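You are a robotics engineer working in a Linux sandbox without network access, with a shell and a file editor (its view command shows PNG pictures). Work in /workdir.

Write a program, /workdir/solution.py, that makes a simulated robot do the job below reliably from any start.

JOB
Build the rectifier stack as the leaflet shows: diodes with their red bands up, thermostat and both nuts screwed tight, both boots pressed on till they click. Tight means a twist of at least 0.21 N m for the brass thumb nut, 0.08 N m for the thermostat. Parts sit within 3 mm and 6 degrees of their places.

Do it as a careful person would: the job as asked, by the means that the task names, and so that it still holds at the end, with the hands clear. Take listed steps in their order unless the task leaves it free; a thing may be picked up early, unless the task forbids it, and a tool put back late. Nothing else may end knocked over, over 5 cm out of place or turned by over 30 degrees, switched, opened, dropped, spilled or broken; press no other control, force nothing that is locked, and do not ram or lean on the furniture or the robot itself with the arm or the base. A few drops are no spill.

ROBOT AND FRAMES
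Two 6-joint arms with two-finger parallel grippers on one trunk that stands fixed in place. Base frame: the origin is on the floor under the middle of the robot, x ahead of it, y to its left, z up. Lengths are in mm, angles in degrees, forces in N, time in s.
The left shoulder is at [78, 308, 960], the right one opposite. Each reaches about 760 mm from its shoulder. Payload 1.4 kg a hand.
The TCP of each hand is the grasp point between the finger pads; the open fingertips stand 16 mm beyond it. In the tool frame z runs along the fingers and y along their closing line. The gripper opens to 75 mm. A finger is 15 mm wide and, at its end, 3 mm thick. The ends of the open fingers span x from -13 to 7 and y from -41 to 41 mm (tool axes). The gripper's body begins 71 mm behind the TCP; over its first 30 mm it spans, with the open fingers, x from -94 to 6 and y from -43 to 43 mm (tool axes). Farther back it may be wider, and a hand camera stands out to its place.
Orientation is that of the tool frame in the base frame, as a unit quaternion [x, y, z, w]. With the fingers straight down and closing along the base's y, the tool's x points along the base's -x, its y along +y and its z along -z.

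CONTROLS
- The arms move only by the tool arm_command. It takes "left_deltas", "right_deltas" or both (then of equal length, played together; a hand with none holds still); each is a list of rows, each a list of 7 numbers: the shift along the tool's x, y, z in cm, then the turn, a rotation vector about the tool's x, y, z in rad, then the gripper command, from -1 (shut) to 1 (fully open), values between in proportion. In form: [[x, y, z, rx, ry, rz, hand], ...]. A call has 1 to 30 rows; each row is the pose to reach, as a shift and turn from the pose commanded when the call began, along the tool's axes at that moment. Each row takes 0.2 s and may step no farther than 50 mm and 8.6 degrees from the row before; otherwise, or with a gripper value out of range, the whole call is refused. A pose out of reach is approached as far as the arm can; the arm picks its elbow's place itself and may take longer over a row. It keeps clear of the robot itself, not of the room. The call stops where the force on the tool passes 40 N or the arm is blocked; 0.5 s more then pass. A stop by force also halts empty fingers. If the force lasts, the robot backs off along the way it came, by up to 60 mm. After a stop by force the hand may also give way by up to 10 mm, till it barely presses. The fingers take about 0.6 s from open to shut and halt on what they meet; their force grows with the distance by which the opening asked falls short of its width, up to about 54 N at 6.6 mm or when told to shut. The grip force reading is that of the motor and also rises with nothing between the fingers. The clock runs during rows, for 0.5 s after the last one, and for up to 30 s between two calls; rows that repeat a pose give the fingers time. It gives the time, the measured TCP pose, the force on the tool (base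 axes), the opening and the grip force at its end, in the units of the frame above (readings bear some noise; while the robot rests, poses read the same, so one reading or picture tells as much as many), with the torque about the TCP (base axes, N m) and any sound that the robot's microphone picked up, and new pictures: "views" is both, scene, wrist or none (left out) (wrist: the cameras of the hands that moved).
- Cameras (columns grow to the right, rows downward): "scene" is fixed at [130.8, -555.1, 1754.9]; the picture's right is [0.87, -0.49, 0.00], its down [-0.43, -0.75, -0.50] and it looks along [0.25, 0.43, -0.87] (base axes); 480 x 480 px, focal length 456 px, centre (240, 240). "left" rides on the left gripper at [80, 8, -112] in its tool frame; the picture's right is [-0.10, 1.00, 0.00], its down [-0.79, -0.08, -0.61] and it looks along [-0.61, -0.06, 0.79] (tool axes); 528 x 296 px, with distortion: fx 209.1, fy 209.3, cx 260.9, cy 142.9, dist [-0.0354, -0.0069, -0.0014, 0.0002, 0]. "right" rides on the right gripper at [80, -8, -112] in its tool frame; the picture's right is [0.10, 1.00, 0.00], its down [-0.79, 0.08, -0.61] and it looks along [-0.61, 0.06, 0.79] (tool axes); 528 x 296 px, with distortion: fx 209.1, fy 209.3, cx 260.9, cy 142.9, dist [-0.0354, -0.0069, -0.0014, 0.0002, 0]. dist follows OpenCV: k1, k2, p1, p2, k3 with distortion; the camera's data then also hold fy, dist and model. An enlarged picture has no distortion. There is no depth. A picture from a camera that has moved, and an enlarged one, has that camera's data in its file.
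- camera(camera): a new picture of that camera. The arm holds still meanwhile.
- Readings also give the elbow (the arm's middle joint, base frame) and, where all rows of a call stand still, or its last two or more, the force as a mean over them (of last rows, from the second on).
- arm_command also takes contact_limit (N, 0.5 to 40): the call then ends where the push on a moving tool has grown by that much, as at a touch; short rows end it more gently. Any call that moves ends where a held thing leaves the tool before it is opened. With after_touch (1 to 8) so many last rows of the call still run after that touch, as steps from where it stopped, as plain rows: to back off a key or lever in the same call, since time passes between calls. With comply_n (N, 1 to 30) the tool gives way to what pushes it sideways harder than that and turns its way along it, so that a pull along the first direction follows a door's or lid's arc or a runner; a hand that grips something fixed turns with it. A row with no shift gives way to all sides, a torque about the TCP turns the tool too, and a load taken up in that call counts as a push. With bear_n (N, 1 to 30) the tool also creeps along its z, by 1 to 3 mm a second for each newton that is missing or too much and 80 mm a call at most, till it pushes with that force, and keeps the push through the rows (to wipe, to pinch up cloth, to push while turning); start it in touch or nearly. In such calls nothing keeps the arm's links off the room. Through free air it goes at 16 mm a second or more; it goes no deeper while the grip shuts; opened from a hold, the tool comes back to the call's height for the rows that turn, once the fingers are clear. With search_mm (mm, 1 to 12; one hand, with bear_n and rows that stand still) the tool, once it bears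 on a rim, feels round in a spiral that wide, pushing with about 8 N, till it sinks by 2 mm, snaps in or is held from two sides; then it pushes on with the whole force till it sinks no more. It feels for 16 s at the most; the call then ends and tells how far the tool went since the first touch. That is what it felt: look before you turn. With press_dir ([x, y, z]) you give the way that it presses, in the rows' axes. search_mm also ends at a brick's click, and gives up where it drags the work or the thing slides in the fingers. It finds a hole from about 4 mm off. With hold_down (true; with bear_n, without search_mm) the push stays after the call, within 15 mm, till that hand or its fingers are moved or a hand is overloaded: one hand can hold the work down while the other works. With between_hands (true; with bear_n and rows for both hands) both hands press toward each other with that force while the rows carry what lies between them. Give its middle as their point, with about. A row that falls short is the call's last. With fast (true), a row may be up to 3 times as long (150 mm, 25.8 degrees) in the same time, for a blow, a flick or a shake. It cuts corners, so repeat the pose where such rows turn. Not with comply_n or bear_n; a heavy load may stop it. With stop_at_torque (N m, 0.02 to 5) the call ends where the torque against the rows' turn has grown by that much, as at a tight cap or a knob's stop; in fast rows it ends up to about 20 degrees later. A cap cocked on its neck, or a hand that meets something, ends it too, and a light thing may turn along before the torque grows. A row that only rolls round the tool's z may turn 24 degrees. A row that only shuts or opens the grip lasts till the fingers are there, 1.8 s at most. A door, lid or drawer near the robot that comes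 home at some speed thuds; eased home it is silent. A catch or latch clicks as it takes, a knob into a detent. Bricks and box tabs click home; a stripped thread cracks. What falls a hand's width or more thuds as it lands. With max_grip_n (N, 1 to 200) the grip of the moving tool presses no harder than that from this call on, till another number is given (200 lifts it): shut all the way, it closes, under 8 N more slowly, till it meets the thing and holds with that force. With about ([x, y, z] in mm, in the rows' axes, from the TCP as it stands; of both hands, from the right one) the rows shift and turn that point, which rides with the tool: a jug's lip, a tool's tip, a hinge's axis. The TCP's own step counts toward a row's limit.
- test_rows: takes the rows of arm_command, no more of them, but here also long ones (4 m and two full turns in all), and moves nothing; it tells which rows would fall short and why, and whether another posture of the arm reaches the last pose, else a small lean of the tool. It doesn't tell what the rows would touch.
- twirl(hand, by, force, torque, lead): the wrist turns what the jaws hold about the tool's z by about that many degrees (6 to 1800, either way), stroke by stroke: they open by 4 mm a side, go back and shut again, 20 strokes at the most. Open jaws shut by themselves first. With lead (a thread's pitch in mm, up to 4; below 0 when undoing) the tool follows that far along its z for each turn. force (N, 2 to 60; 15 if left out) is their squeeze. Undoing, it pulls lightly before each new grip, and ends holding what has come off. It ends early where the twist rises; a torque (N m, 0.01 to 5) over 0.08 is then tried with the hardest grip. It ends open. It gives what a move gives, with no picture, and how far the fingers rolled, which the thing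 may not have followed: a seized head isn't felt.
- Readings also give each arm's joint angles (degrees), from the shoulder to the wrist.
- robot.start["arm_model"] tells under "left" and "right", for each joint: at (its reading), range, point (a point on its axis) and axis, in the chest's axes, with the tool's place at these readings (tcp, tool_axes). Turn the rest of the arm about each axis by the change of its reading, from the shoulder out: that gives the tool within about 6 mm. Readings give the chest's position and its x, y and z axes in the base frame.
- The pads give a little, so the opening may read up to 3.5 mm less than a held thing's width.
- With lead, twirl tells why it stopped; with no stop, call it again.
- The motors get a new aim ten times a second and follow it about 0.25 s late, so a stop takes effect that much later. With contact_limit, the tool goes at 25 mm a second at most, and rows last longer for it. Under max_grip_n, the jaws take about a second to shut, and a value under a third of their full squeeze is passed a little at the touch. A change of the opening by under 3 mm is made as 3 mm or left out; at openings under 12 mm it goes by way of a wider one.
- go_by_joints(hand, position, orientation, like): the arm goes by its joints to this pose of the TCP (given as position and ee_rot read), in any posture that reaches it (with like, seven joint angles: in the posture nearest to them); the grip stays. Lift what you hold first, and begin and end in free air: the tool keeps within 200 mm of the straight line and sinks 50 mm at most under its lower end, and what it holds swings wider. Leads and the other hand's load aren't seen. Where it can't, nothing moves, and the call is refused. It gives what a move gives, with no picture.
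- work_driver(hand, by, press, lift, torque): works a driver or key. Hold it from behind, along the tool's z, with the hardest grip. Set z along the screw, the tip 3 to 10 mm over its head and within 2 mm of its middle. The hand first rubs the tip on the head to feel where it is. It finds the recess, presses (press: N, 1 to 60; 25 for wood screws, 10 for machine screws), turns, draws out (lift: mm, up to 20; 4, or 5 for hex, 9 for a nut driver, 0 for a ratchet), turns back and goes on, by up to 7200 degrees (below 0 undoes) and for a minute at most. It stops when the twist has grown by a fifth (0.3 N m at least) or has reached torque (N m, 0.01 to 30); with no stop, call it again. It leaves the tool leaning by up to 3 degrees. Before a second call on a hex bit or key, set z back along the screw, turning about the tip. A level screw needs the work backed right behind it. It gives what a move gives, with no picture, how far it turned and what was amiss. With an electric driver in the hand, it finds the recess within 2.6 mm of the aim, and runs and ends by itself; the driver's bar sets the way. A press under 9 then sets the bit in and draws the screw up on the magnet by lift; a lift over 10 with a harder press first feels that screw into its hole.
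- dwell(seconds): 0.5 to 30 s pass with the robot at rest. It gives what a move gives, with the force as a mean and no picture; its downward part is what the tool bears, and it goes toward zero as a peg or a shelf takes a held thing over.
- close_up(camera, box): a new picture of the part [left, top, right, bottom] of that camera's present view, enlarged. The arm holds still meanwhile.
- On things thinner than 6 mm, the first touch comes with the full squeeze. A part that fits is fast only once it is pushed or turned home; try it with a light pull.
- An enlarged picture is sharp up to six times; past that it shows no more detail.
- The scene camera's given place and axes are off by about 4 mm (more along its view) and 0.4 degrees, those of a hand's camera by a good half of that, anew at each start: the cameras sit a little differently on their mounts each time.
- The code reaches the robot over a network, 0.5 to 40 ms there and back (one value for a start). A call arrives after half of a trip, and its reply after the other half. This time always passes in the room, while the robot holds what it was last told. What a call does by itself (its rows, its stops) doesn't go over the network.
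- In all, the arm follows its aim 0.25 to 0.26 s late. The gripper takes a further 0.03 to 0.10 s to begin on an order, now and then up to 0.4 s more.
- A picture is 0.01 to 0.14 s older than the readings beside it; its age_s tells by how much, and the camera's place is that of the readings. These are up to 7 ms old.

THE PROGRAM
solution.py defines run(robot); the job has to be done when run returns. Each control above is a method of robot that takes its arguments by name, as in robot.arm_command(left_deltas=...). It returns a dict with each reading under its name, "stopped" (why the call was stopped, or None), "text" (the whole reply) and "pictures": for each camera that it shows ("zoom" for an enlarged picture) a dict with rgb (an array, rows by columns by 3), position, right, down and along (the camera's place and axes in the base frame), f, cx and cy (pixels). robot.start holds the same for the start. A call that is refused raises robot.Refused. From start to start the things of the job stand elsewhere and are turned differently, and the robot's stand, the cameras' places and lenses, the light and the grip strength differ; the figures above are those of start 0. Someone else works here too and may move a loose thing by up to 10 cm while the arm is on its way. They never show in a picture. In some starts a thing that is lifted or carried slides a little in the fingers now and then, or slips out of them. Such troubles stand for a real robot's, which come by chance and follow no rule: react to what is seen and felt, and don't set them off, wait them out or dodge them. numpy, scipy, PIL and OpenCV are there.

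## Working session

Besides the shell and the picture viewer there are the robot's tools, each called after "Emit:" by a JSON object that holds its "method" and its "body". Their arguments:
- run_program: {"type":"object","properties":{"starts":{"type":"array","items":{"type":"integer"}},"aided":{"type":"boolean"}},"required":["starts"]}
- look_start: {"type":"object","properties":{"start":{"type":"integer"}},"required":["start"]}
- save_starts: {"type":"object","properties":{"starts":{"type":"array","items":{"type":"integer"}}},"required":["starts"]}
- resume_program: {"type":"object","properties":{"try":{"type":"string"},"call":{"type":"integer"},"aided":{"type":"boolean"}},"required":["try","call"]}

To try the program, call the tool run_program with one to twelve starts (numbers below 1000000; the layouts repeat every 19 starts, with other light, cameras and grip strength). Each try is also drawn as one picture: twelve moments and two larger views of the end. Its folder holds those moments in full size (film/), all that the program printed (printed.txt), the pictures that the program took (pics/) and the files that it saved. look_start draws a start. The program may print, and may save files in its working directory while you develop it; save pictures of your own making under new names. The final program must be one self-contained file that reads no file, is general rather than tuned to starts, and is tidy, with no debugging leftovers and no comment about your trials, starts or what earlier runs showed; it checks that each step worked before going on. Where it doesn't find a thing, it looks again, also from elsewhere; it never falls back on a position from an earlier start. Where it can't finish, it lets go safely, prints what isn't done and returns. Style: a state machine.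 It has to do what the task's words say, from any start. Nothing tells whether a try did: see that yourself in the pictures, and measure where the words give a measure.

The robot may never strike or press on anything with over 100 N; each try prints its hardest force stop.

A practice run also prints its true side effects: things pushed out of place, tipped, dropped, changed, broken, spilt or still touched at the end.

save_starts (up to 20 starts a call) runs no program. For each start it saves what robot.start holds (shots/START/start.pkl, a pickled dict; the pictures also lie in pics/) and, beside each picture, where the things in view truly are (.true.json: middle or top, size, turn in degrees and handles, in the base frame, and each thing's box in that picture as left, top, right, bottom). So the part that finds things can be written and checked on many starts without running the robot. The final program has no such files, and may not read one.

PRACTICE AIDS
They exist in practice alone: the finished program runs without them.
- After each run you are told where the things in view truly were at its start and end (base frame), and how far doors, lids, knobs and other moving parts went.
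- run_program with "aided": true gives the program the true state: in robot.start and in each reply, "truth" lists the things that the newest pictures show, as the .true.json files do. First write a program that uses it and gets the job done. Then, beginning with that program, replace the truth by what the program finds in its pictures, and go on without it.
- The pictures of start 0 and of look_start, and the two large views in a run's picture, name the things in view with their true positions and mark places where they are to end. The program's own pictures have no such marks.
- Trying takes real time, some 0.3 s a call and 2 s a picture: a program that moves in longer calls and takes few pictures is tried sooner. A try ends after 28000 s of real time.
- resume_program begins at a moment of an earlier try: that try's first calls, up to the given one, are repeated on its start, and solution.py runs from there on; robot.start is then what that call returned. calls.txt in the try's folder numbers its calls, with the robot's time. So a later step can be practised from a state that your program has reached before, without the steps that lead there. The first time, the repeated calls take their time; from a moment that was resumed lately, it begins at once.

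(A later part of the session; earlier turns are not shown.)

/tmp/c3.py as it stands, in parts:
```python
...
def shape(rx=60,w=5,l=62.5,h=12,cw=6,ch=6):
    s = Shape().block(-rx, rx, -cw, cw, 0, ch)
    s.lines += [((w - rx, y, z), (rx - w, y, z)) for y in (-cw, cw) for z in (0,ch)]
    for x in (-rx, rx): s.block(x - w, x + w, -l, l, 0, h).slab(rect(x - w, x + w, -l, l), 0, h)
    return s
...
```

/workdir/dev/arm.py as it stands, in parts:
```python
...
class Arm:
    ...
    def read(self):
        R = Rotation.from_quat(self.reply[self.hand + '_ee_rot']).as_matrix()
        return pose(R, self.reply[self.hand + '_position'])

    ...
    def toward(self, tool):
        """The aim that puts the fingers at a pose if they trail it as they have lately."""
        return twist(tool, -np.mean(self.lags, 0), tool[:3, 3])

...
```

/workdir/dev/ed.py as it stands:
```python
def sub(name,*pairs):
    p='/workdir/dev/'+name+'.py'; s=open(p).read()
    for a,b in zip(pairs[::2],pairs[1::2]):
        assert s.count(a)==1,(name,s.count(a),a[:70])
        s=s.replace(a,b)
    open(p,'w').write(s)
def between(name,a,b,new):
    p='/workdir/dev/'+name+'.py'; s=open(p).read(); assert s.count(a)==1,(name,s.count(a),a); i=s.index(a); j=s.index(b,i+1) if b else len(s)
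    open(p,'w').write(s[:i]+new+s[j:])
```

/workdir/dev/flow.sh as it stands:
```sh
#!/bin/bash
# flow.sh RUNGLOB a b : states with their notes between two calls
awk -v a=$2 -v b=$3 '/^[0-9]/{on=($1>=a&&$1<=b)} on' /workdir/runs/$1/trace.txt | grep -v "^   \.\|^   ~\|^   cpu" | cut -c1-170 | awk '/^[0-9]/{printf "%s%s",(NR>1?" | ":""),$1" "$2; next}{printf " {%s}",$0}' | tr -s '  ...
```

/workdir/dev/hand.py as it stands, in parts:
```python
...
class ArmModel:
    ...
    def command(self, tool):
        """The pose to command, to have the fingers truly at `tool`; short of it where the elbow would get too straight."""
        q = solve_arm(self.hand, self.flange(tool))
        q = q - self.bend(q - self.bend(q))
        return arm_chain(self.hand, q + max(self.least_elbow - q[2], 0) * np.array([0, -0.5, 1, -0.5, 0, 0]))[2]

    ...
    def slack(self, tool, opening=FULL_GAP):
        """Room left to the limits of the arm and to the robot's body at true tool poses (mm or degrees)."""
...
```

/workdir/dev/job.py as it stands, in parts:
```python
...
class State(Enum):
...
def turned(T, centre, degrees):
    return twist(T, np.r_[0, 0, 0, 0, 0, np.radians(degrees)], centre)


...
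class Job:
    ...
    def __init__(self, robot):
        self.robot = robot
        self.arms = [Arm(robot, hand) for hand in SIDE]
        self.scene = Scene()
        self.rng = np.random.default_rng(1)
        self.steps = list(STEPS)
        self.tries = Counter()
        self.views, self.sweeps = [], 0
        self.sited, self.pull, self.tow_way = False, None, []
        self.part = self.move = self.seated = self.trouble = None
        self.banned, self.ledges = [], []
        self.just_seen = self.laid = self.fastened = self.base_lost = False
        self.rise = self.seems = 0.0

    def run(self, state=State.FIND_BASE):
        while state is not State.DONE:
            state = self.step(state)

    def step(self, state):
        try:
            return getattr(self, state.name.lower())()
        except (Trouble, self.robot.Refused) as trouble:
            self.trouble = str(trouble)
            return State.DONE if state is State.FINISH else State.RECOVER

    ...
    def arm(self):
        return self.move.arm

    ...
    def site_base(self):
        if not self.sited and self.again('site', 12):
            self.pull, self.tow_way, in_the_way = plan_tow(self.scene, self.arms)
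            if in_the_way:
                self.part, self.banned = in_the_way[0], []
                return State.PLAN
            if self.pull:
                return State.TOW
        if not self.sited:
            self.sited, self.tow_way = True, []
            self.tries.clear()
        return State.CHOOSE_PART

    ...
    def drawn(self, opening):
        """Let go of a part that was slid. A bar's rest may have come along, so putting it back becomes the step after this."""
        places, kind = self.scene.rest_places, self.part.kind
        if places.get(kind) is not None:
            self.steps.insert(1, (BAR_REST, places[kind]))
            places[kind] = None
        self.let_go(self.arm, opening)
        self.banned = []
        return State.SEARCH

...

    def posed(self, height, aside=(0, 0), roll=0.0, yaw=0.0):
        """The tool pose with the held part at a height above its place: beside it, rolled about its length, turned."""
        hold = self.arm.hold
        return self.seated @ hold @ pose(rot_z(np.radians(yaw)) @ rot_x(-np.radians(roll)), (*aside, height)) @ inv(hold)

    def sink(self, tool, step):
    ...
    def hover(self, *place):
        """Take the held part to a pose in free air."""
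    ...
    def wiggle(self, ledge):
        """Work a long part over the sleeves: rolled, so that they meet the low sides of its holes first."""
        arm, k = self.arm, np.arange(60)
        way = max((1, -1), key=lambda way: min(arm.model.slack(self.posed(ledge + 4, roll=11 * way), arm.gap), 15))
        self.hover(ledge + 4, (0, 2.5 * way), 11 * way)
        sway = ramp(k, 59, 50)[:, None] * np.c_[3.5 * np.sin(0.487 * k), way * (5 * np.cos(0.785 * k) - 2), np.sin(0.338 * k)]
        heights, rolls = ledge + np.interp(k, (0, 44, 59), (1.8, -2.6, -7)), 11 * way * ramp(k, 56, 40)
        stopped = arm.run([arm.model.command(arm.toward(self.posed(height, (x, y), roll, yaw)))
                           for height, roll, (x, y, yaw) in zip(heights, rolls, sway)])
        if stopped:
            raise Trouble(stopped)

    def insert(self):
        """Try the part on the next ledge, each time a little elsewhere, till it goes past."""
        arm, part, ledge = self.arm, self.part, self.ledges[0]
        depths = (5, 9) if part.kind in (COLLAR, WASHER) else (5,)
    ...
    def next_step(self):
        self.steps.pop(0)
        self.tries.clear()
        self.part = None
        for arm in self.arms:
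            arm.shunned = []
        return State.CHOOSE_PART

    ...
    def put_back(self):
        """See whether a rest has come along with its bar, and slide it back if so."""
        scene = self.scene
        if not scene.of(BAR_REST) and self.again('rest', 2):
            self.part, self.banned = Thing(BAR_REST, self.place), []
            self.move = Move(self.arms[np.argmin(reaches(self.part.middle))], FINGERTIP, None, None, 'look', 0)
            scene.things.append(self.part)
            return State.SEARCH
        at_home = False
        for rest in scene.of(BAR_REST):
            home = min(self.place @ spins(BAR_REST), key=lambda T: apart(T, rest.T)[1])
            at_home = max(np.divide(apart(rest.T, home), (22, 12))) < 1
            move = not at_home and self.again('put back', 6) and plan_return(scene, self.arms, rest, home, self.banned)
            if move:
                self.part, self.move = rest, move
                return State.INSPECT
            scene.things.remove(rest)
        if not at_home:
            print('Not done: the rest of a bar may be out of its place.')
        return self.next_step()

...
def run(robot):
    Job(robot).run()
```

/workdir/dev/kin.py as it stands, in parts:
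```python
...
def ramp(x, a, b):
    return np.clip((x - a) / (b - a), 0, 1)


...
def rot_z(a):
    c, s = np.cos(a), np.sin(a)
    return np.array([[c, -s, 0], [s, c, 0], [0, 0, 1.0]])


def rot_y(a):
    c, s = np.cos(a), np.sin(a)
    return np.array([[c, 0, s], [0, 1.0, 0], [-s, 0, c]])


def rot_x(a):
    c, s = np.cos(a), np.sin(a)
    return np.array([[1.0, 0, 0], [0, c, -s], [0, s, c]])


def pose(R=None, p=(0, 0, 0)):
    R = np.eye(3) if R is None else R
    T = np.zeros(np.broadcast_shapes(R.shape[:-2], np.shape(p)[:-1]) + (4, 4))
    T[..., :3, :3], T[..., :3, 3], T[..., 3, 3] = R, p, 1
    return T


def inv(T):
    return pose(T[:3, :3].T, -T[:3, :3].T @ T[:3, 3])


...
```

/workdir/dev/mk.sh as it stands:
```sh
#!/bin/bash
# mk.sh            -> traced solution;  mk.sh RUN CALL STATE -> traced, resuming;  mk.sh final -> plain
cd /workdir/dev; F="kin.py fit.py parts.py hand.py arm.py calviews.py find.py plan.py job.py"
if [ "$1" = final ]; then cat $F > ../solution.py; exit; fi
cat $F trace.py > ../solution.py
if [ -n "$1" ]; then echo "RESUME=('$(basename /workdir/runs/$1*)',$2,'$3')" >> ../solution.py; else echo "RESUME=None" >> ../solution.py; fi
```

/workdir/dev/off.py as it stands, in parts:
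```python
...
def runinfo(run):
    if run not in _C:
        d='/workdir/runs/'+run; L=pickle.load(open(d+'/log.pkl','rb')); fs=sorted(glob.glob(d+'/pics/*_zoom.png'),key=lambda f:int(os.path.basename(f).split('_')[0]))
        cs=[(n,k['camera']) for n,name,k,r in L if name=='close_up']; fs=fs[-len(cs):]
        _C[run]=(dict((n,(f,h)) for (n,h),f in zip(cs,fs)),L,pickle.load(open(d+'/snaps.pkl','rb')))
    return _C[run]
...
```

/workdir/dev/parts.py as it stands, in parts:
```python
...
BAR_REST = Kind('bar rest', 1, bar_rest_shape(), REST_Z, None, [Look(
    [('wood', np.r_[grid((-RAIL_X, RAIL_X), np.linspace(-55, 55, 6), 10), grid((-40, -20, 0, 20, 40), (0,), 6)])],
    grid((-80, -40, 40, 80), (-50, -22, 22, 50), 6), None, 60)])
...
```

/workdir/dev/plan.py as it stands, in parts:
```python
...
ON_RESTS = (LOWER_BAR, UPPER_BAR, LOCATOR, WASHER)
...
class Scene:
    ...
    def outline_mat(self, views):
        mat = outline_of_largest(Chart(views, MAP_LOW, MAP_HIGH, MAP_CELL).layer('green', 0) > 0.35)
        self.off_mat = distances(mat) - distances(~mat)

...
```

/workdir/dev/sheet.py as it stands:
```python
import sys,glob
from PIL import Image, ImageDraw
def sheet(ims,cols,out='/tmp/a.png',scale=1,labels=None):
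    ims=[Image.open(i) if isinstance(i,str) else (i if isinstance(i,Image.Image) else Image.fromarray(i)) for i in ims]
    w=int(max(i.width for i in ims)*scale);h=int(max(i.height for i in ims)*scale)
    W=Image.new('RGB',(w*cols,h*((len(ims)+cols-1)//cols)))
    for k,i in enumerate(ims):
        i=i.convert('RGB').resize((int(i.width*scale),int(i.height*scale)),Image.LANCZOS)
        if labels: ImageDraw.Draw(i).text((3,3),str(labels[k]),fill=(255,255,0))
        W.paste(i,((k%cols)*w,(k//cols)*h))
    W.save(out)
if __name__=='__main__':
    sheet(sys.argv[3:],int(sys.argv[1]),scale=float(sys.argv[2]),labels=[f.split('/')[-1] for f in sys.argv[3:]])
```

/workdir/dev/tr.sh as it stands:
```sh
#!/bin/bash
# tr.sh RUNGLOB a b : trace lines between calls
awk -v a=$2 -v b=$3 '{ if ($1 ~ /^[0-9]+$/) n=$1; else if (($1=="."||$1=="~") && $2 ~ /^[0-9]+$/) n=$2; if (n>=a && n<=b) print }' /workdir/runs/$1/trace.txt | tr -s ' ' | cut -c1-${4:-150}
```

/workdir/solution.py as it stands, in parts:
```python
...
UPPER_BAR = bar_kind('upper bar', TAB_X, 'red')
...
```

View /tmp/a.png

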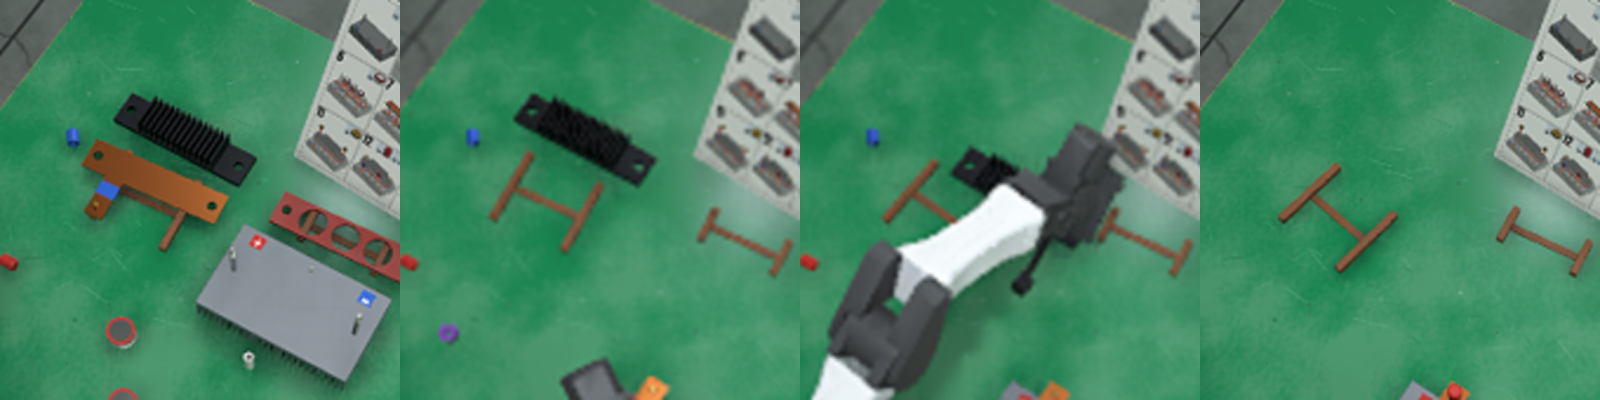

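```bash
cd /workdir/dev; python3 - <<'E'
exec(open('ed.py').read())
sub('job','''        """Let go of a part that was slid. A bar's rest may have come along, so putting it back becomes the step after this."""
        places, kind = self.scene.rest_places, self.part.kind
        if places.get(kind) is not None:
            self.steps.insert(1, (BAR_REST, places[kind]))
            places[kind] = None
''','''        """Let go of a part that was slid. Its rest may have come along, so the table is to be mapped anew after this step."""
        self.map_stale |= self.part.kind in ON_RESTS
''',
'''        self.just_seen = self.laid = self.fastened = self.base_lost = False''','''        self.just_seen = self.laid = self.fastened = self.base_lost = self.map_stale = False''',
'''        self.base_lost = False
        scene.outline_mat(views)''','''        self.base_lost = self.map_stale = False
        scene.outline_mat(views)''',
'''            self.sited, self.tow_way = True, []
''','''            self.sited, self.tow_way = True, []
            self.steps += [(BAR_REST, T) for T in self.scene.rest_places.values() if T is not None]
''',
'''            arm.shunned = []
        return State.CHOOSE_PART''','''            arm.shunned = []
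        return State.SURVEY if self.map_stale else State.CHOOSE_PART''',
'''"""See whether a rest has come along with its bar, and slide it back if so."""''','''"""See whether a bar's rest still stands where it stood, and slide it back if not."""''')
E
grep -l "DRAG locator\|RAKE locator" ../runs/0[345]*/trace.txt | wc -l;  grep -c "DRAG locator\|RAKE locator" ../runs/0[345]*/trace.txt | grep -v ":0"; grep -c "DRAG washer\|RAKE washer" ../runs/0[345]*/trace.txt | grep -v ":0"; ./flow.sh '052*209' 450 660 | cut -c1-3000
```

```text
5
../runs/033_start79/trace.txt:1
../runs/036_start98/trace.txt:1
../runs/045_start136/trace.txt:1
../runs/049_start191/trace.txt:1
../runs/049_start193/trace.txt:2
../runs/033_start77/trace.txt:3
../runs/045_start149/trace.txt:1
450 CHOOSE_PART | 450 PLAN {move build right lean 14 w 50 cost 4.1 from [503 -244 736] r 446 to [403 37 799]} | 450 INSPECT | 454 GRASP | 458 PLAN {move build right lean 13 w 50 cost 6.5 from [503 -244 736] r 446 to [403 37 799]} | 458 INSPECT | 460 GRASP | 464 CARRY | 467 ALIGN | 469 INSERT | 473 ALIGN | 475 INSERT | 480 ALIGN | 482 INSERT | 487 ALIGN | 489 INSERT | 494 ALIGN | 496 INSERT | 501 ALIGN | 504 ALIGN | 506 INSERT | 511 ALIGN | 514 ALIGN | 516 INSERT | 521 ALIGN | 524 ALIGN | 526 INSERT | 531 ALIGN | 534 ALIGN | 536 INSERT | 541 ALIGN | 544 ALIGN | 546 INSERT {TROUBLE the upper bar does not go on} | 546 RECOVER | 547 CARRY | 549 ALIGN | 552 ALIGN | 554 INSERT | 558 ALIGN | 560 INSERT | 564 ALIGN | 567 ALIGN | 569 INSERT | 573 ALIGN | 575 INSERT | 580 ALIGN | 582 INSERT | 586 ALIGN | 588 INSERT | 592 ALIGN | 594 INSERT | 599 ALIGN | 601 INSERT | 606 ALIGN | 608 INSERT | 613 ALIGN | 615 INSERT {TROUBLE a part slipped out of the fingers} | 618 RECOVER | 621 VERIFY {CHECK 0.61 193 [3.1 -1.2 8.7] 9.4 16.0 NOT}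 {CHECK 0.65 199 [-0.57 -0.68 7.9] 11.3 16.0 NOT} | 626 PLAN {move build left lean 19 w 50 cost 1.2 from [402 40 807] r 429 to [403 40 799]} | 626 INSPECT | 631 GRASP | 635 CARRY | 637 ALIGN | 639 INSERT | 643 ALIGN | 645 INSERT | 649 LOWER | 652 VERIFY {CHECK 0.84 171 [0.05 0.41 0.19] 0.11 0.04 } | 654 CHOOSE_PART | 654 PLAN {move drag left lean 39 w 54 cost 17.4 from [774 440 731] r 727 to [743 325 731]} | 654 INSPECT | 657 GRASP | 660 DRAG
```

```bash
cd /workdir/dev; ./tr.sh '052*209' 450 512 170 | tac | awk '!/~/ || !s[$2 $3]++' | tac | head -75; python3 - <<'E'
import sys,glob,cv2,numpy as np
ims=[]
for d in ['033_start79','036_start98','045_start136','049_start191','049_start193','045_start149']:
    fs=sorted(glob.glob('/workdir/runs/'+d+'/film/*.png'))
    a,b=[cv2.resize(cv2.imread(f)[:,120:520],(520,520),interpolation=cv2.INTER_CUBIC).astype(float) for f in (fs[0],fs[-1])]
    ga,gb=[np.clip((im[...,2]-im[...,1]+12)*7,0,255).astype('u1') for im in (a,b)]
    im=np.dstack([gb,gb,ga]); cv2.putText(im,d,(3,14),0,.5,(0,255,255)); ims.append(im[:440])
cv2.imwrite('/tmp/a.png',np.vstack([np.hstack(ims[k:k+3]) for k in range(0,len(ims),3)]))
E
```

```text
 ~ 450 look_at_base 0.85/0.85 n163 d [0.34 -0.02 0.72] r [0.38 -0.08 -0.07]
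 ~ 450 look_at_seat 0.67/0.68 n146 d [-0.31 -0.55 -0.15] r [-0.49 -0.49 -0.00]
 CHECK 0.67 146 [0.34 0.11 0.25] -0.15 0.58 
450 CHOOSE_PART 
450 PLAN upper bar
 move build right lean 14 w 50 cost 4.1 from [503 -244 736] r 446 to [403 37 799]
450 INSPECT upper bar
 . anchor 452 was [0.46 -1.1 -0.11] now [0.20 0.40 0.20] 
 ~ 454 look_at 0.76/0.77 n233 d [0.11 -0.15 -2.7] r [-0.73 0.44 0.06]
454 GRASP upper bar
 . 455 r grasp z 757.4 lag [-0.08 -0.61 4.7] [0.00 0.30 0.00] F [-4 0 9] tq -0.10 gap 63.8 
 . 456 r grasp z 755.2 lag [-0.68 -0.61 9.8] [-0.00 0.60 -0.10] F [-4 0 22] tq -0.08 gap 63.7 
 . 457 r grip z 755.3 lag [-0.68 -0.71 9.9] [-0.00 0.60 -0.10] F [-4 1 21] tq -0.07 gap 63.7 
 . 458 r rise z 782.9 lag [0.33 -0.43 -0.38] [-0.00 0.10 -0.10] F [3 1 -1] tq -0.04 gap 63.8 
458 PLAN upper bar
 move build right lean 13 w 50 cost 6.5 from [503 -244 736] r 446 to [403 37 799]
458 INSPECT upper bar
 ~ 460 look_at 0.79/0.79 n228 d [-0.14 0.87 -1.6] r [-0.12 -0.04 0.07]
460 GRASP upper bar
 . 461 r grasp z 756.8 lag [0.35 0.29 1.5] [0.20 0.10 0.00] F [2 0 1] tq 0.02 gap 63.8 
 . 462 r grasp z 751.0 lag [2.1 1.0 2.4] [0.50 -0.40 0.00] F [0 0 3] tq 0.07 gap 63.8 
 . 463 r grip z 750.4 lag [1.5 -0.26 1.7] [0.10 -0.30 0.10] F [1 0 4] tq -0.01 gap 49.4 
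 . 464 r rise z 774.9 lag [-4.5 -1.5 -4.2] [-0.20 1.0 0.10] F [2 0 -7] tq 0.01 gap 49.4 
464 CARRY upper bar
 ~ 465 look_in_hand 0.78/0.79 n207 d [0.28 -0.08 1.3] r [0.07 0.12 0.34]
467 ALIGN upper bar
 ~ 469 look_at_base 0.79/0.81 n156 d [-0.71 4.5 1.2] r [-0.00 0.02 -0.18]
 ~ 469 look_in_hand 0.86/0.87 n224 d [0.25 0.12 2.3] r [0.13 2.0 -0.05]
469 INSERT upper bar
 . 470 r hover z 864.2 lag [-0.26 -1.6 -2.7] [-0.70 -0.20 -0.10] F [-1 0 -4] tq -0.01 gap 49.4 
 . 471 r insert z 856.0 lag [-0.09 -1.7 -2.5] [-0.80 -0.30 -0.10] F [-3 -1 -5] tq -0.03 gap 49.4 
 ~ 472 look_in_hand 0.87/0.87 n233 d [-0.02 -0.01 -0.04] r [0.10 0.07 -0.02]
 . 473 r hover z 839.5 lag [-0.08 -0.97 -2.0] [-0.80 -0.40 -0.10] F [0 -1 -3] tq -0.01 gap 49.4 
473 ALIGN upper bar
 ~ 475 look_at_base 0.80/0.80 n191 d [0.01 -0.81 0.07] r [0.16 0.00 -0.18]
 ~ 475 look_in_hand 0.85/0.85 n232 d [0.04 -0.02 -0.01] r [0.04 0.04 0.02]
475 INSERT upper bar
 . 476 r hover z 833.4 lag [0.22 -2.2 -3.2] [-0.30 0.10 -0.00] F [6 5 -5] tq 0.02 gap 49.4 
 . 477 r wiggle z 826.9 lag [-4.4 -2.9 -5.0] [-0.90 0.80 0.10] F [2 3 -4] tq 0.03 gap 49.4 
 . 478 r wiggle z 824.3 lag [-0.75 -1.7 -1.8] [-0.40 -0.20 0.10] F [-4 -2 -5] tq 0.02 gap 49.4 
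 ~ 479 look_in_hand 0.82/0.83 n232 d [-0.28 -0.00 0.44] r [-0.08 4.0 -0.01]
 . 480 r hover z 835.5 lag [0.06 -1.0 -4.6] [-0.50 -0.20 0.10] F [0 0 -5] tq 0.01 gap 49.4 
480 ALIGN upper bar
 ~ 482 look_at_base 0.84/0.84 n203 d [-1.1 1.3 0.94] r [0.27 -0.09 0.24]
 ~ 482 look_in_hand 0.82/0.82 n239 d [0.01 -0.01 0.11] r [0.02 0.05 -0.01]
482 INSERT upper bar
 . 483 r hover z 834.0 lag [1.4 -2.5 -4.4] [-1.3 -0.20 -0.40] F [4 3 -4] tq 0.05 gap 49.4 
 . 484 r wiggle z 829.8 lag [-3.1 -3.3 -3.9] [-1.2 0.70 0.30] F [-5 -4 -3] tq 0.03 gap 49.4 
 . 485 r wiggle z 824.2 lag [0.60 -2.8 -3.8] [-1.0 -0.60 -0.00] F [0 0 -2] tq -0.04 gap 49.4 
 ~ 486 look_in_hand 0.79/0.80 n239 d [-0.28 -0.02 0.33] r [0.05 3.5 0.02]
 . 487 r hover z 836.8 lag [1.2 -2.6 -5.2] [-0.80 -0.40 0.00] F [-6 -5 -5] tq -0.04 gap 49.4 
487 ALIGN upper bar
 ~ 489 look_at_base 0.76/0.77 n230 d [-0.05 0.33 1.6] r [0.27 0.10 -0.09]
 ~ 489 look_in_hand 0.82/0.82 n249 d [-0.03 0.02 0.04] r [0.03 0.04 -0.01]
489 INSERT upper bar
 . 490 r hover z 834.7 lag [1.5 -2.9 -5.4] [-1.1 -0.40 -0.20] F [4 4 -5] tq -0.02 gap 49.4 
 . 491 r wiggle z 829.7 lag [-3.4 -4.4 -5.9] [-1.2 0.70 0.20] F [5 4 -6] tq 0.05 gap 49.4 
 . 492 r wiggle z 827.1 lag [0.79 -2.3 -2.8] [-1.0 -0.40 0.20] F [-4 -3 -4] tq 0.02 gap 49.4 
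 ~ 493 look_in_hand 0.79/0.80 n253 d [-0.32 0.01 0.41] r [0.01 3.7 0.00]
 . 494 r hover z 839.4 lag [0.96 -2.9 -4.5] [-1.1 -0.20 0.20] F [6 3 -6] tq 0.00 gap 49.4 
494 ALIGN upper bar
 ~ 496 look_at_base 0.71/0.72 n234 d [-0.21 0.23 1.2] r [0.18 -0.13 -0.06]
 ~ 496 look_in_hand 0.82/0.82 n260 d [0.05 0.01 -0.05] r [-0.04 0.03 0.01]
496 INSERT upper bar
 . 497 r hover z 834.9 lag [2.0 -3.3 -5.1] [-1.2 -0.60 -0.20] F [6 4 -5] tq -0.01 gap 49.4 
 . 498 r wiggle z 829.5 lag [-2.8 -4.8 -5.9] [-1.8 0.60 -0.10] F [3 2 -4] tq 0.01 gap 49.4 
 . 499 r wiggle z 826.1 lag [1.8 -4.0 -3.4] [-1.2 -0.50 -0.20] F [-4 -1 -4] tq 0.00 gap 49.4 
 ~ 500 look_in_hand 0.78/0.78 n260 d [-0.32 -0.06 0.52] r [0.07 4.3 0.04]
 . 501 r hover z 837.3 lag [2.0 -3.7 -6.3] [-1.3 -0.30 -0.10] F [1 0 -5] tq 0.03 gap 49.4 
501 ALIGN upper bar
 ~ 503 look_at_base 0.79/0.79 n247 d [0.12 0.29 1.1] r [0.19 -0.09 0.07]
 ~ 503 look_in_hand 0.81/0.81 n275 d [-0.02 0.02 0.00] r [-0.01 0.06 -0.02]
 . 504 r hover z 841.0 lag [1.9 -3.9 -4.6] [-1.4 -0.50 -0.30] F [-2 -1 -5] tq 0.03 gap 49.4 
504 ALIGN upper bar
 ~ 506 look_at_base 0.76/0.76 n224 d [1.1 -1.9 0.59] r [0.09 -0.07 -0.32]
```

View /tmp/a.png

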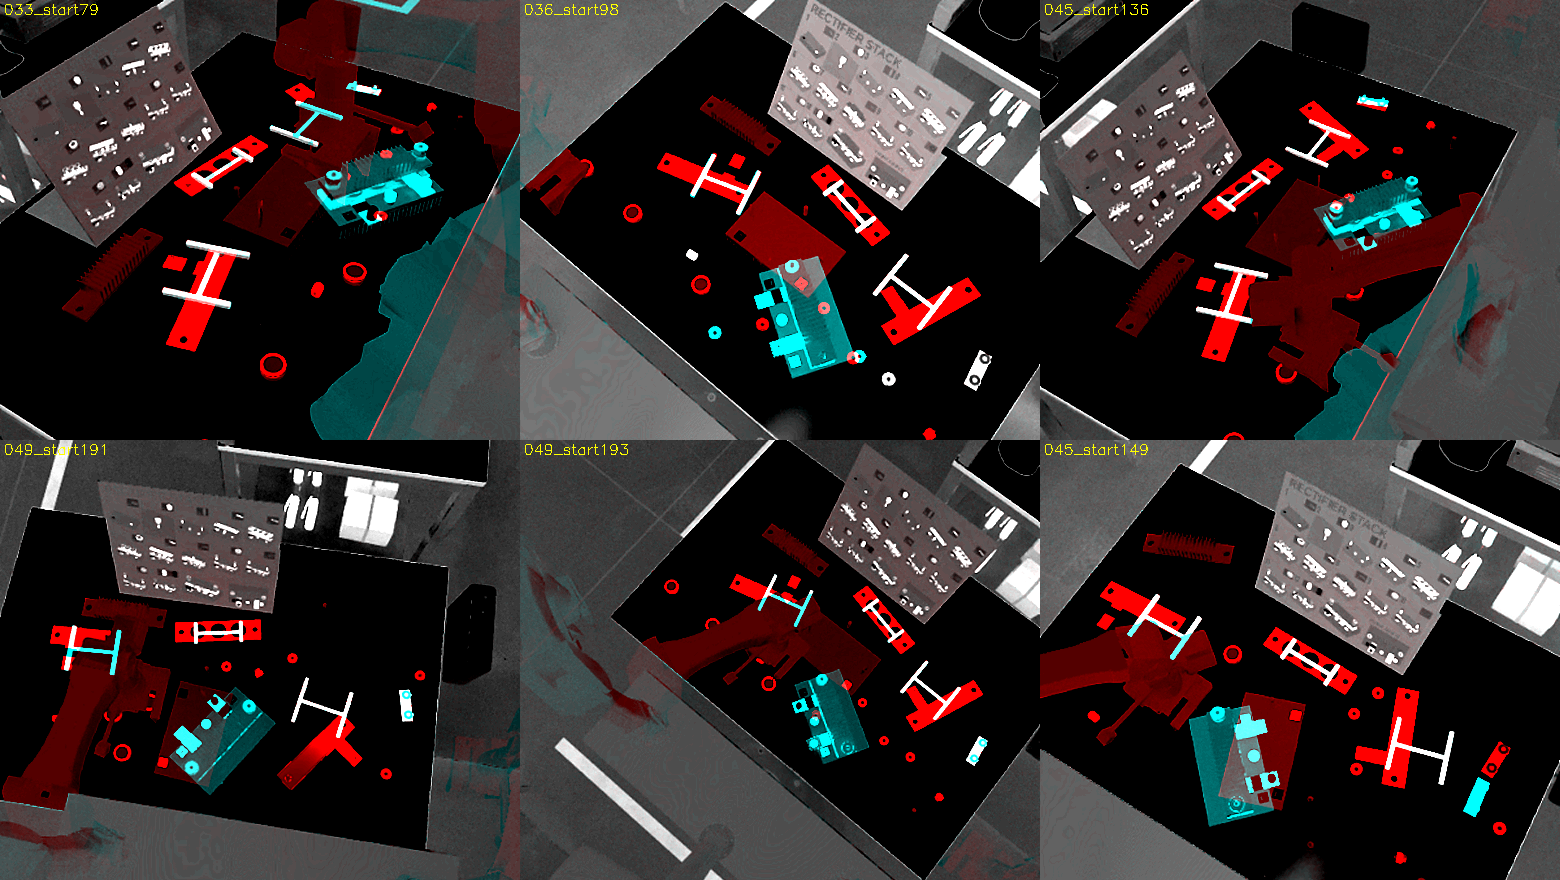

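```bash
cd /workdir/dev; grep -n -B8 -A12 "DRAG washer\|RAKE washer" ../runs/045_start149/trace.txt | cut -c1-170 | head -50; python3 - <<'E'
import pickle,numpy as np,glob,re
for d in sorted(glob.glob('/workdir/runs/0[45]*')):
    try: t=open(d+'/trace.txt').read()
    except: continue
    m=re.findall(r'PLAN washer\n move (\w+) (\w+) lean (\d+) w \S+ cost (\S+) from \[(\S+) (\S+) (\S+)\] r (\d+)',t)
    far=[x for x in m if int(x[7])>600]
    if far: print(d[-12:],int(d.split('start')[1])%19,[(x[0],x[2],x[3],x[7]) for x in far])
E
```

```text
606-   . 520 r grip z 753.3 lag [-0.60 -0.83 0.89] [0.00 -0.20 0.20] F [2 0 0] tq 0.02 gap 36.0 
607-   . 521 r rise z 789.8 lag [-0.16 -0.66 -0.58] [0.00 -0.30 0.20] F [6 -3 -1] tq 0.01 gap 36.0 
608-521 SEARCH washer
609-   at [635 -524 742]  0.62
610-526 PLAN washer
611-   move rake right lean 32 w 0 cost -7.9 from [635 -524 742] r 617  to [535 -524 742]
612-526 INSPECT washer
613-   ~ 528 look_at 0.91/0.94 n100 d [2.9 1.4 -3.3] r [0.10 -0.47 0.47]
614:528 RAKE washer
615-   . 529 r rake z 761.8 lag [-0.12 -1.1 2.3] [0.00 -0.10 -0.20] F [6 -3 2] tq -0.01 gap 0.00 
616-   . 530 r rake z 757.6 lag [8.8 -4.0 6.9] [-1.0 -2.1 0.30] F [-3 1 3] tq -0.02 gap 0.00 
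617-   . 531 r rake z 758.4 lag [14.3 -4.5 7.7] [-1.6 -3.0 0.50] F [4 -1 4] tq -0.03 gap 0.00 
618-   . 532 r rake z 760.5 lag [0.76 -0.08 1.1] [0.10 0.30 0.00] F [-4 2 1] tq 0.00 gap 0.00 
619-   . 533 r grip z 760.6 lag [0.86 -0.08 1.2] [0.10 0.30 0.00] F [-3 1 1] tq 0.01 gap 0.00 
620-   . 534 r rise z 796.8 lag [0.56 0.52 -0.67] [0.10 0.30 0.00] F [2 -2 -3] tq -0.04 gap 0.00 
621-534 SEARCH washer
622-   at [535 -525 742]  0.61
623-539 PLAN washer
624-   move build right lean 15 w 24 cost 0.25 from [535 -525 742] r 525  to [271 -103 821]
625-539 INSPECT washer
626-   ~ 541 look_at 0.55/0.56 n130 d [-1.00 -1.9 -0.99] r [0.08 1.0 -0.71]
```

```bash
cd /workdir/dev; ls ../runs/052_start209 | grep '^o04[6-9]'; python3 sheet.py 2 0.62 ../runs/052_start209/o0475_look_in_hand.jpg ../runs/052_start209/o0479_look_in_hand.jpg ../runs/052_start209/o0482_look_at_base.jpg ../runs/052_start209/o0486_look_in_hand.jpg
```

```text
o0460_look_at.jpg
o0465_look_in_hand.jpg
o0469_look_at_base.jpg
o0469_look_in_hand.jpg
o0472_look_in_hand.jpg
o0475_look_at_base.jpg
o0475_look_in_hand.jpg
o0479_look_in_hand.jpg
o0482_look_at_base.jpg
o0482_look_in_hand.jpg
o0486_look_in_hand.jpg
o0489_look_at_base.jpg
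o0489_look_in_hand.jpg
o0493_look_in_hand.jpg
o0496_look_at_base.jpg
o0496_look_in_hand.jpg
```

View /tmp/a.png

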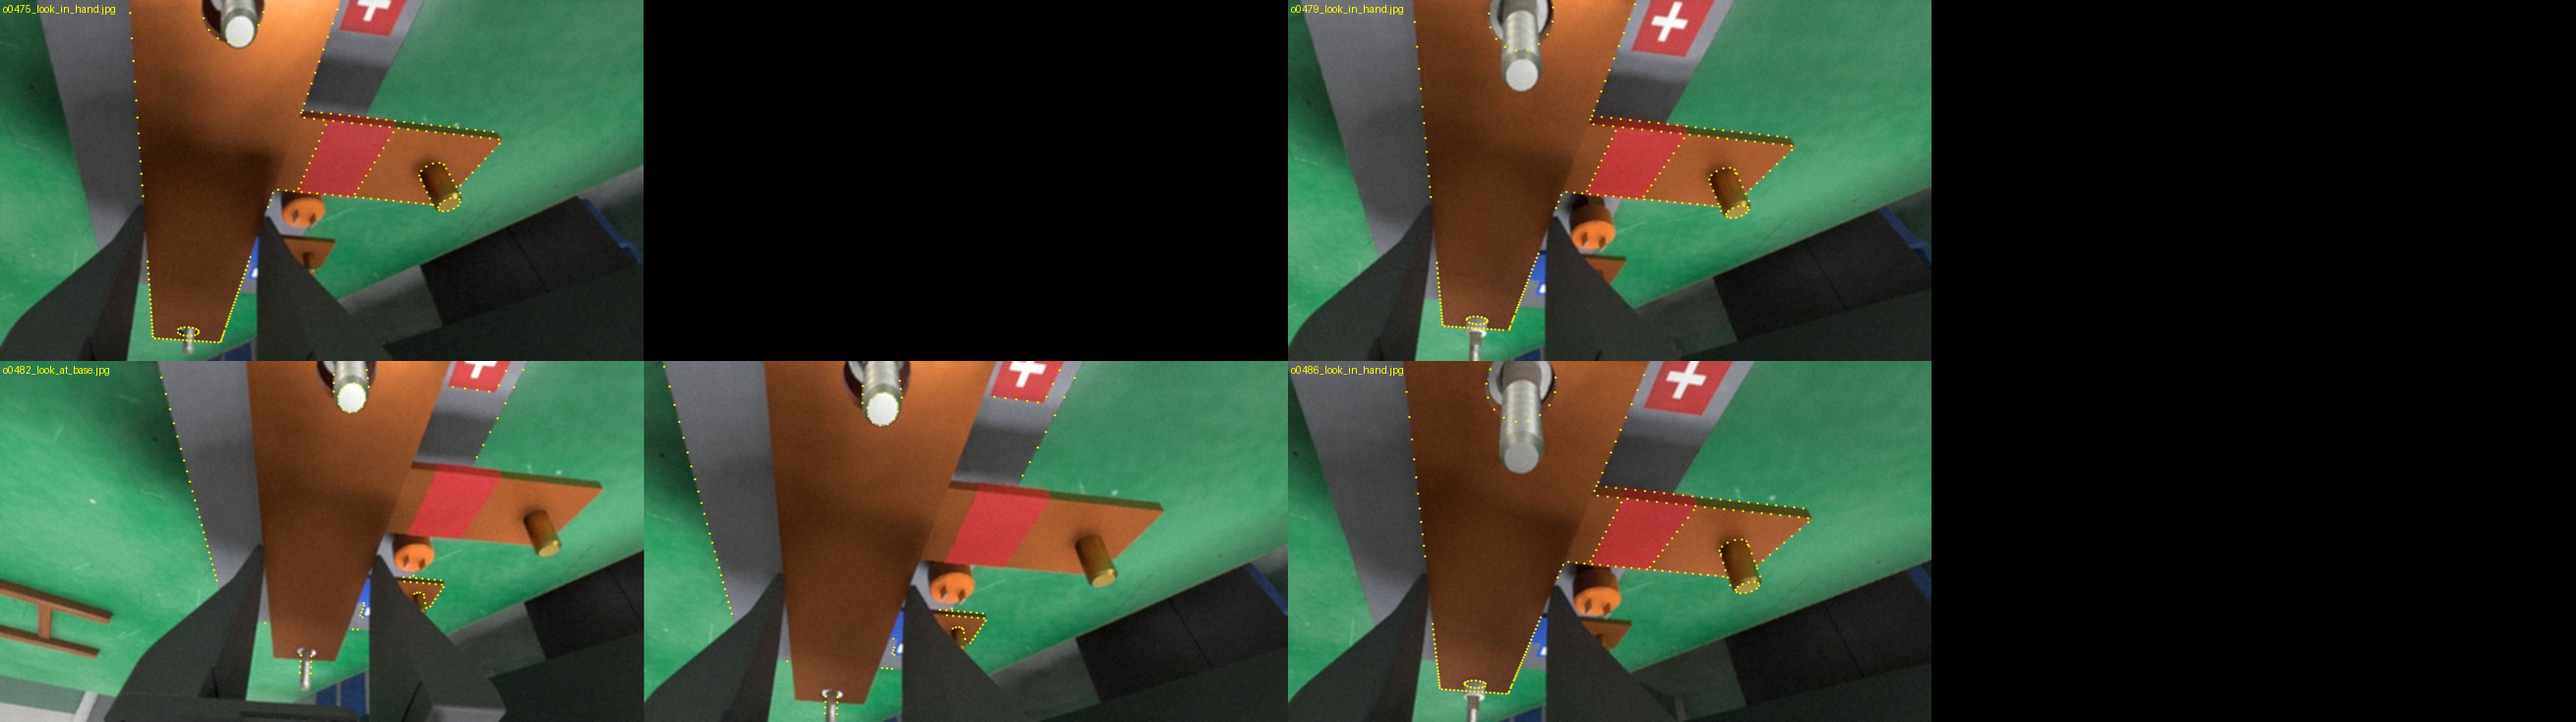

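```bash
cd /workdir/dev; cat > /tmp/z.py <<'E'
exec(open('/workdir/dev/off.py').read())
P,L,S=runinfo('052_start209')
ims=[]
for c in (479,486,493,500,510,520,530,540):
    if c in P:
        im=cv2.imread(P[c][0]); h,w=im.shape[:2]
        ims.append(cv2.resize(im[0:int(h*.42),int(w*.22):int(w*.52)],(390,330),interpolation=cv2.INTER_CUBIC))
while len(ims)%4: ims.append(ims[0]*0)
cv2.imwrite('/tmp/a.png',np.vstack([np.hstack(ims[k:k+4]) for k in range(0,len(ims),4)]))
E
python3 /tmp/z.py; python3 - <<'E'
import glob,re
for d in sorted(glob.glob('/workdir/runs/04[5-9]*')+glob.glob('/workdir/runs/05[02]*')):
    try: t=open(d+'/trace.txt').read()
    except: continue
    out=[]
    for k in ('lower bar','locator','upper bar','upper heat sink'):
        out.append(len(re.findall(r'INSERT %s\n(?:  .*\n)*?  .*wiggle'%k,t)))
    print(d[-12:],out,end=' | ')
E
```

```text
045_start136 [1, 1, 2, 2] | 045_start142 [1, 1, 1, 1] | 045_start143 [1, 1, 1, 1] | 045_start147 [0, 0, 0, 0] | 045_start148 [1, 1, 1, 1] | 045_start149 [1, 1, 1, 1] | 045_start159 [1, 1, 1, 1] | 045_start170 [1, 1, 1, 1] | 046_start147 [0, 0, 0, 0] | 047_start148 [0, 0, 0, 0] | 048_start173 [1, 1, 1, 1] | 048_start175 [1, 2, 1, 1] | 048_start178 [1, 1, 1, 1] | 048_start182 [1, 1, 1, 2] | 048_start183 [1, 1, 1, 1] | 048_start185 [1, 2, 1, 1] | 048_start186 [1, 1, 1, 1] | 048_start187 [1, 1, 1, 1] | 049_start190 [1, 1, 1, 1] | 049_start191 [1, 1, 1, 1] | 049_start193 [1, 2, 1, 1] | 049_start195 [1, 1, 1, 1] | 049_start196 [1, 1, 0, 1] | 049_start197 [1, 1, 5, 1] | 049_start204 [2, 1, 1, 1] | 049_start205 [1, 1, 1, 1] | 050_start103 [1, 1, 1, 1] | 050_start111 [1, 1, 1, 0] | 050_start123 [1, 1, 1, 1] | 050_start151 [2, 1, 2, 1] | 050_start196 [1, 2, 1, 1] | 050_start200 [1, 1, 1, 1] | 050_start203 [1, 1, 1, 1]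 | 050_start207 [1, 1, 1, 1] | 052_start209 [1, 1, 16, 1] | 052_start215 [1, 1, 1, 1] | 052_start220 [2, 1, 1, 1] | 052_start227 [1, 1, 1, 1] | 
```

View /tmp/a.png

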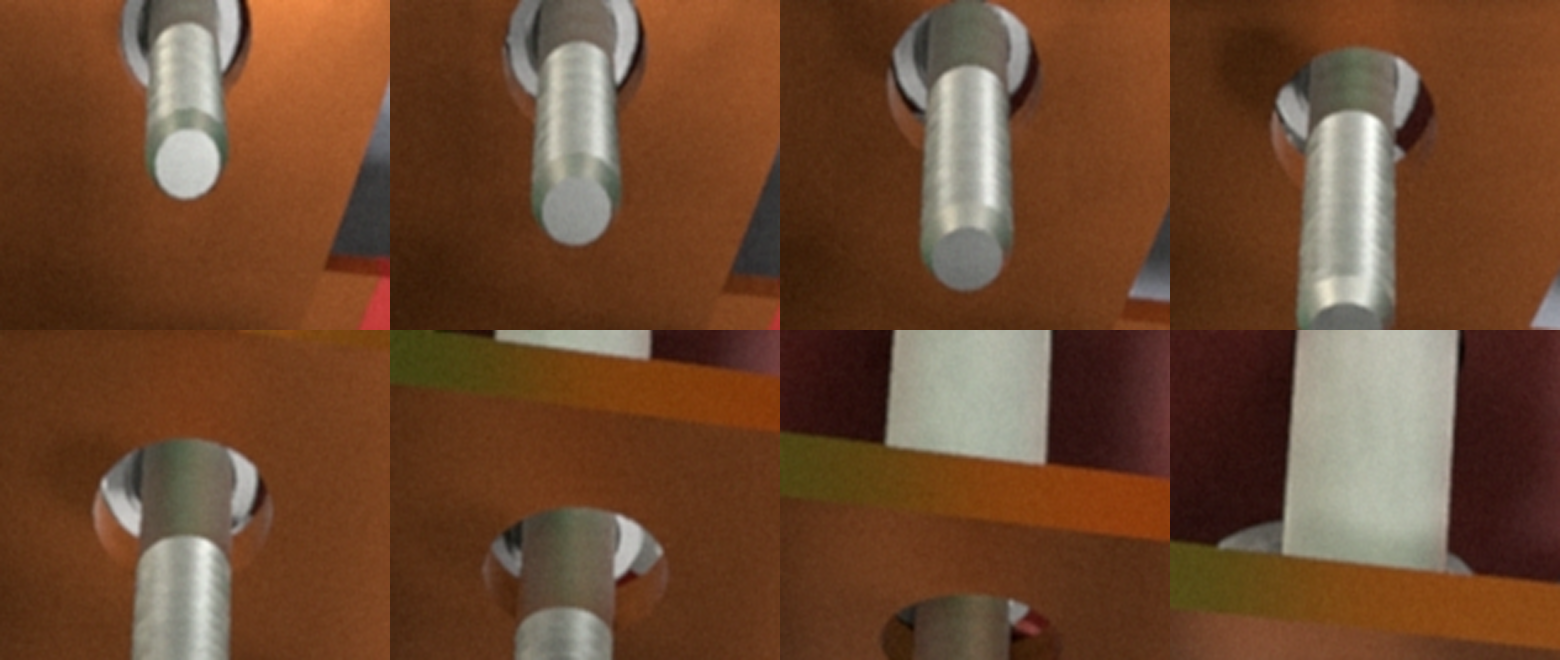

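```bash
cd /workdir/dev; tail -32 trace.py; python3 - <<'E'
exec(open('ed.py').read())
sub('job','''    def posed(self, height, aside=(0, 0), roll=0.0, yaw=0.0):
        """The tool pose with the held part at a height above its place: beside it, rolled about its length, turned."""
        hold = self.arm.hold
        return self.seated @ hold @ pose(rot_z(np.radians(yaw)) @ rot_x(-np.radians(roll)), (*aside, height)) @ inv(hold)
''','''    def posed(self, height, aside=(0, 0), angles=(0, 0, 0)):
        """The tool pose with the held part at a height above its place and beside it, turned about its own axes."""
        hold, (roll, pitch, yaw) = self.arm.hold, np.radians(angles)
        return self.seated @ hold @ pose(rot_z(yaw) @ rot_y(pitch) @ rot_x(-roll), (*aside, height)) @ inv(hold)
''','''        """Work a long part over the sleeves: rolled, so that they meet the low sides of its holes first."""
        arm, k = self.arm, np.arange(60)
        way = max((1, -1), key=lambda way: min(arm.model.slack(self.posed(ledge + 4, roll=11 * way), arm.gap), 15))
        self.hover(ledge + 4, (0, 2.5 * way), 11 * way)
        sway = ramp(k, 59, 50)[:, None] * np.c_[3.5 * np.sin(0.487 * k), way * (5 * np.cos(0.785 * k) - 2), np.sin(0.338 * k)]
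        heights, rolls = ledge + np.interp(k, (0, 44, 59), (1.8, -2.6, -7)), 11 * way * ramp(k, 56, 40)
        stopped = arm.run([arm.model.command(arm.toward(self.posed(height, (x, y), roll, yaw)))
                           for height, roll, (x, y, yaw) in zip(heights, rolls, sway)])
''','''        """Work a long part over the sleeves: rolled, so that they meet the low sides of its holes first.

        From try to try another end leads, and the roll changes sides.
        """
        arm, k, count = self.arm, np.arange(60), self.tries['tap'] - 1
        ways = (1, -1) if count % 4 < 2 else (-1, 1)
        way = max(ways, key=lambda way: min(arm.model.slack(self.posed(ledge + 4, angles=(11 * way, 0, 0)), arm.gap), 15))
        self.hover(ledge + 4, (0, 2.5 * way), (11 * way, 0, 0))
        fading = ramp(k, 59, 50)
        heights = ledge + np.interp(k, (0, 44, 59), (1.8, -2.6, -7))
        asides = np.c_[3.5 * np.sin(0.487 * k) * fading, way * (5 * np.cos(0.785 * k) - 2) * fading]
        angles = np.c_[11 * way * ramp(k, 56, 40), (0, 1.2, -1.2)[count % 3] * ramp(k, 50, 25), np.sin(0.338 * k) * fading]
        stopped = arm.run([arm.model.command(arm.toward(self.posed(*row))) for row in zip(heights, asides, angles)])
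''')
E
grep -n "posed(" job.py
```

```text
    ims=[]
    for v in views[:2]:
        k=2; im=cv2.resize(v.rgb,None,fx=k,fy=k,interpolation=cv2.INTER_CUBIC)
        for u,w in (visible_edges(v,shape,T,others)[1]+.5)*k-.5: cv2.circle(im,(int(u*16),int(w*16)),20,(255,255,0),-1,cv2.LINE_AA,4)
        ims.append(im)
    cv2.imwrite(name,np.hstack(ims)[...,::-1],[cv2.IMWRITE_JPEG_QUALITY,80])
def locate(views,shape,guess,sigma,pivot=None,others=(),*a,**k):
    f=_locate(views,shape,guess,sigma,pivot,others,*a,**k); fr=sys._getframe(1); who=fr.f_code.co_name
    while who in('<genexpr>','locate_part'): fr=fr.f_back; who=fr.f_code.co_name
    if who not in('<listcomp>','fit_thing','find_base'):
        p=guess[:3,3] if pivot is None else pivot
        key=(CALLS[0],who); best=BEST.get(key,-9); BEST[key]=max(best,f.merit)
        if f.merit>best:
            TR('   ~',CALLS[0],who,'%.2f/%.2f n%d'%(f.merit,f.share,f.count),'d',apply(f.T@inv(guess),p)-p,'r',np.degrees(rotvec(f.T[:3,:3]@guess[:3,:3].T)))
            if who!='calibrate': overlay(views,shape,f.T,others,'o%04d_%s.jpg'%key)
    return f
BEST={}
def run(robot):
    global ROBOT
    ROBOT=robot=Logged(robot); t0=time.process_time()
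    try:
        if RESUME:
            S=pickle.load(open('/workdir/runs/%s/snaps.pkl'%RESUME[0],'rb')); job=unsnap(S,RESUME[1:]); CALLS[0]=RESUME[1]
            for a in job.arms:
                old=a.read(); a.reply=robot.start if a.hand+'_position' in robot.start else a.reply
                TR('resume',a.hand,*apart(old,a.read()))
            if 'experiment' in G: experiment(job)
            else: job.run(State[RESUME[2]])
        else: Job(robot).run()
    except Exception: TR(traceback.format_exc()); print(traceback.format_exc()[-600:])
    finally:
        pickle.dump(SNAPS,open('snaps.pkl','wb')); pickle.dump(robot.log,open('log.pkl','wb')); TR('END',CALLS[0],'cpu',time.process_time()-t0)
606:    def posed(self, height, aside=(0, 0), angles=(0, 0, 0)):
618:        tool = self.posed(*place)
632:        way = max(ways, key=lambda way: min(arm.model.slack(self.posed(ledge + 4, angles=(11 * way, 0, 0)), arm.gap), 15))
638:        stopped = arm.run([arm.model.command(arm.toward(self.posed(*row))) for row in zip(heights, asides, angles)])
657:                    self.sink(self.posed(ledge - depth, aside), 2)
667:                self.seated, self.tries['tap'] = self.posed(0, aside), 0
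680:            self.sink(self.posed(height), 4)
```

```bash
cd /workdir/dev; ./mk.sh 052_start209 475 INSERT; cat >> ../solution.py <<'E'
def experiment(job):
    job.map_stale=False
    s=State.INSERT
    while job.steps[0][0] is UPPER_BAR and s not in (State.DONE,State.RECOVER): s=job.step(s)
E
```

```text
(no output)
```

Emit:
{"method": "resume_program", "body": {"try": "052_start209", "call": 475}}

```text
start 209: the program ran to its end; ended at 1122 s after 74 calls; force stops 0; side effects: stack plus is still touched; picture: runs/053_start209/film.png
truly, at the start (base frame, mm): lower heat sink middle [509.0, 70.0, 785.0], turned -99.0 degrees; lower bus bar middle [552.0, 395.0, 752.0], turned -90.0 degrees; upper bus bar middle [527.0, -205.0, 748.0], turned 154.0 degrees; diode locator middle [681.0, 70.0, 745.0], turned -82.0 degrees; disc diode middle [420.0, 355.0, 740.0], turned -126.0 degrees; disc diode middle [347.0, 439.0, 740.0], turned 25.0 degrees; disc diode middle [352.0, 165.0, 740.0], turned -121.0 degrees; upper heat sink middle [767.0, 454.0, 748.0], turned 18.0 degrees; stud sleeve middle [405.0, -368.0, 748.0], turned 154.0 degrees; insulating collar middle [358.0, 25.0, 734.0], turned -57.0 degrees; thrust washer middle [539.0, -370.0, 743.0], turned -89.0 degrees; stud sleeve middle [257.0, -198.0, 748.0], turned -51.0 degrees; insulating collar middle [473.0, -398.0, 734.0], turned -167.0 degrees; thrust washer middle [591.0, -369.0, 743.0], turned -89.0 degrees; blue terminal boot middle [333.0, 511.0, 739.0], turned -55.0 degrees; red terminal boot middle [341.0, 361.0, 739.0], turned 105.0 degrees
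truly, at the end (base frame, mm): lower heat sink middle [406.0, 46.0, 785.0], turned -59.0 degrees; lower bus bar middle [378.0, 30.0, 785.0], turned -59.0 degrees; upper bus bar middle [377.0, 30.0, 833.0], turned -59.0 degrees; diode locator middle [407.0, 46.0, 782.0], turned 121.0 degrees; disc diode middle [407.0, 45.0, 789.0], turned -139.0 degrees; disc diode middle [380.0, 92.0, 789.0], turned -6.0 degrees; disc diode middle [434.0, 0.0, 789.0], turned -122.0 degrees; upper heat sink middle [767.0, 454.0, 748.0], turned 18.0 degrees; stud sleeve middle [456.0, -37.0, 793.0], turned -139.0 degrees; insulating collar middle [388.0, 269.0, 734.0], turned -57.0 degrees; thrust washer middle [539.0, -370.0, 743.0], turned -89.0 degrees; stud sleeve middle [357.0, 129.0, 793.0], turned 19.0 degrees; insulating collar middle [473.0, -398.0, 734.0], turned -167.0 degrees; thrust washer middle [591.0, -369.0, 743.0], turned -89.0 degrees; blue terminal boot middle [333.0, 511.0, 739.0], turned -55.0 degrees; red terminal boot middle [341.0, 361.0, 739.0], turned 105.0 degrees
```

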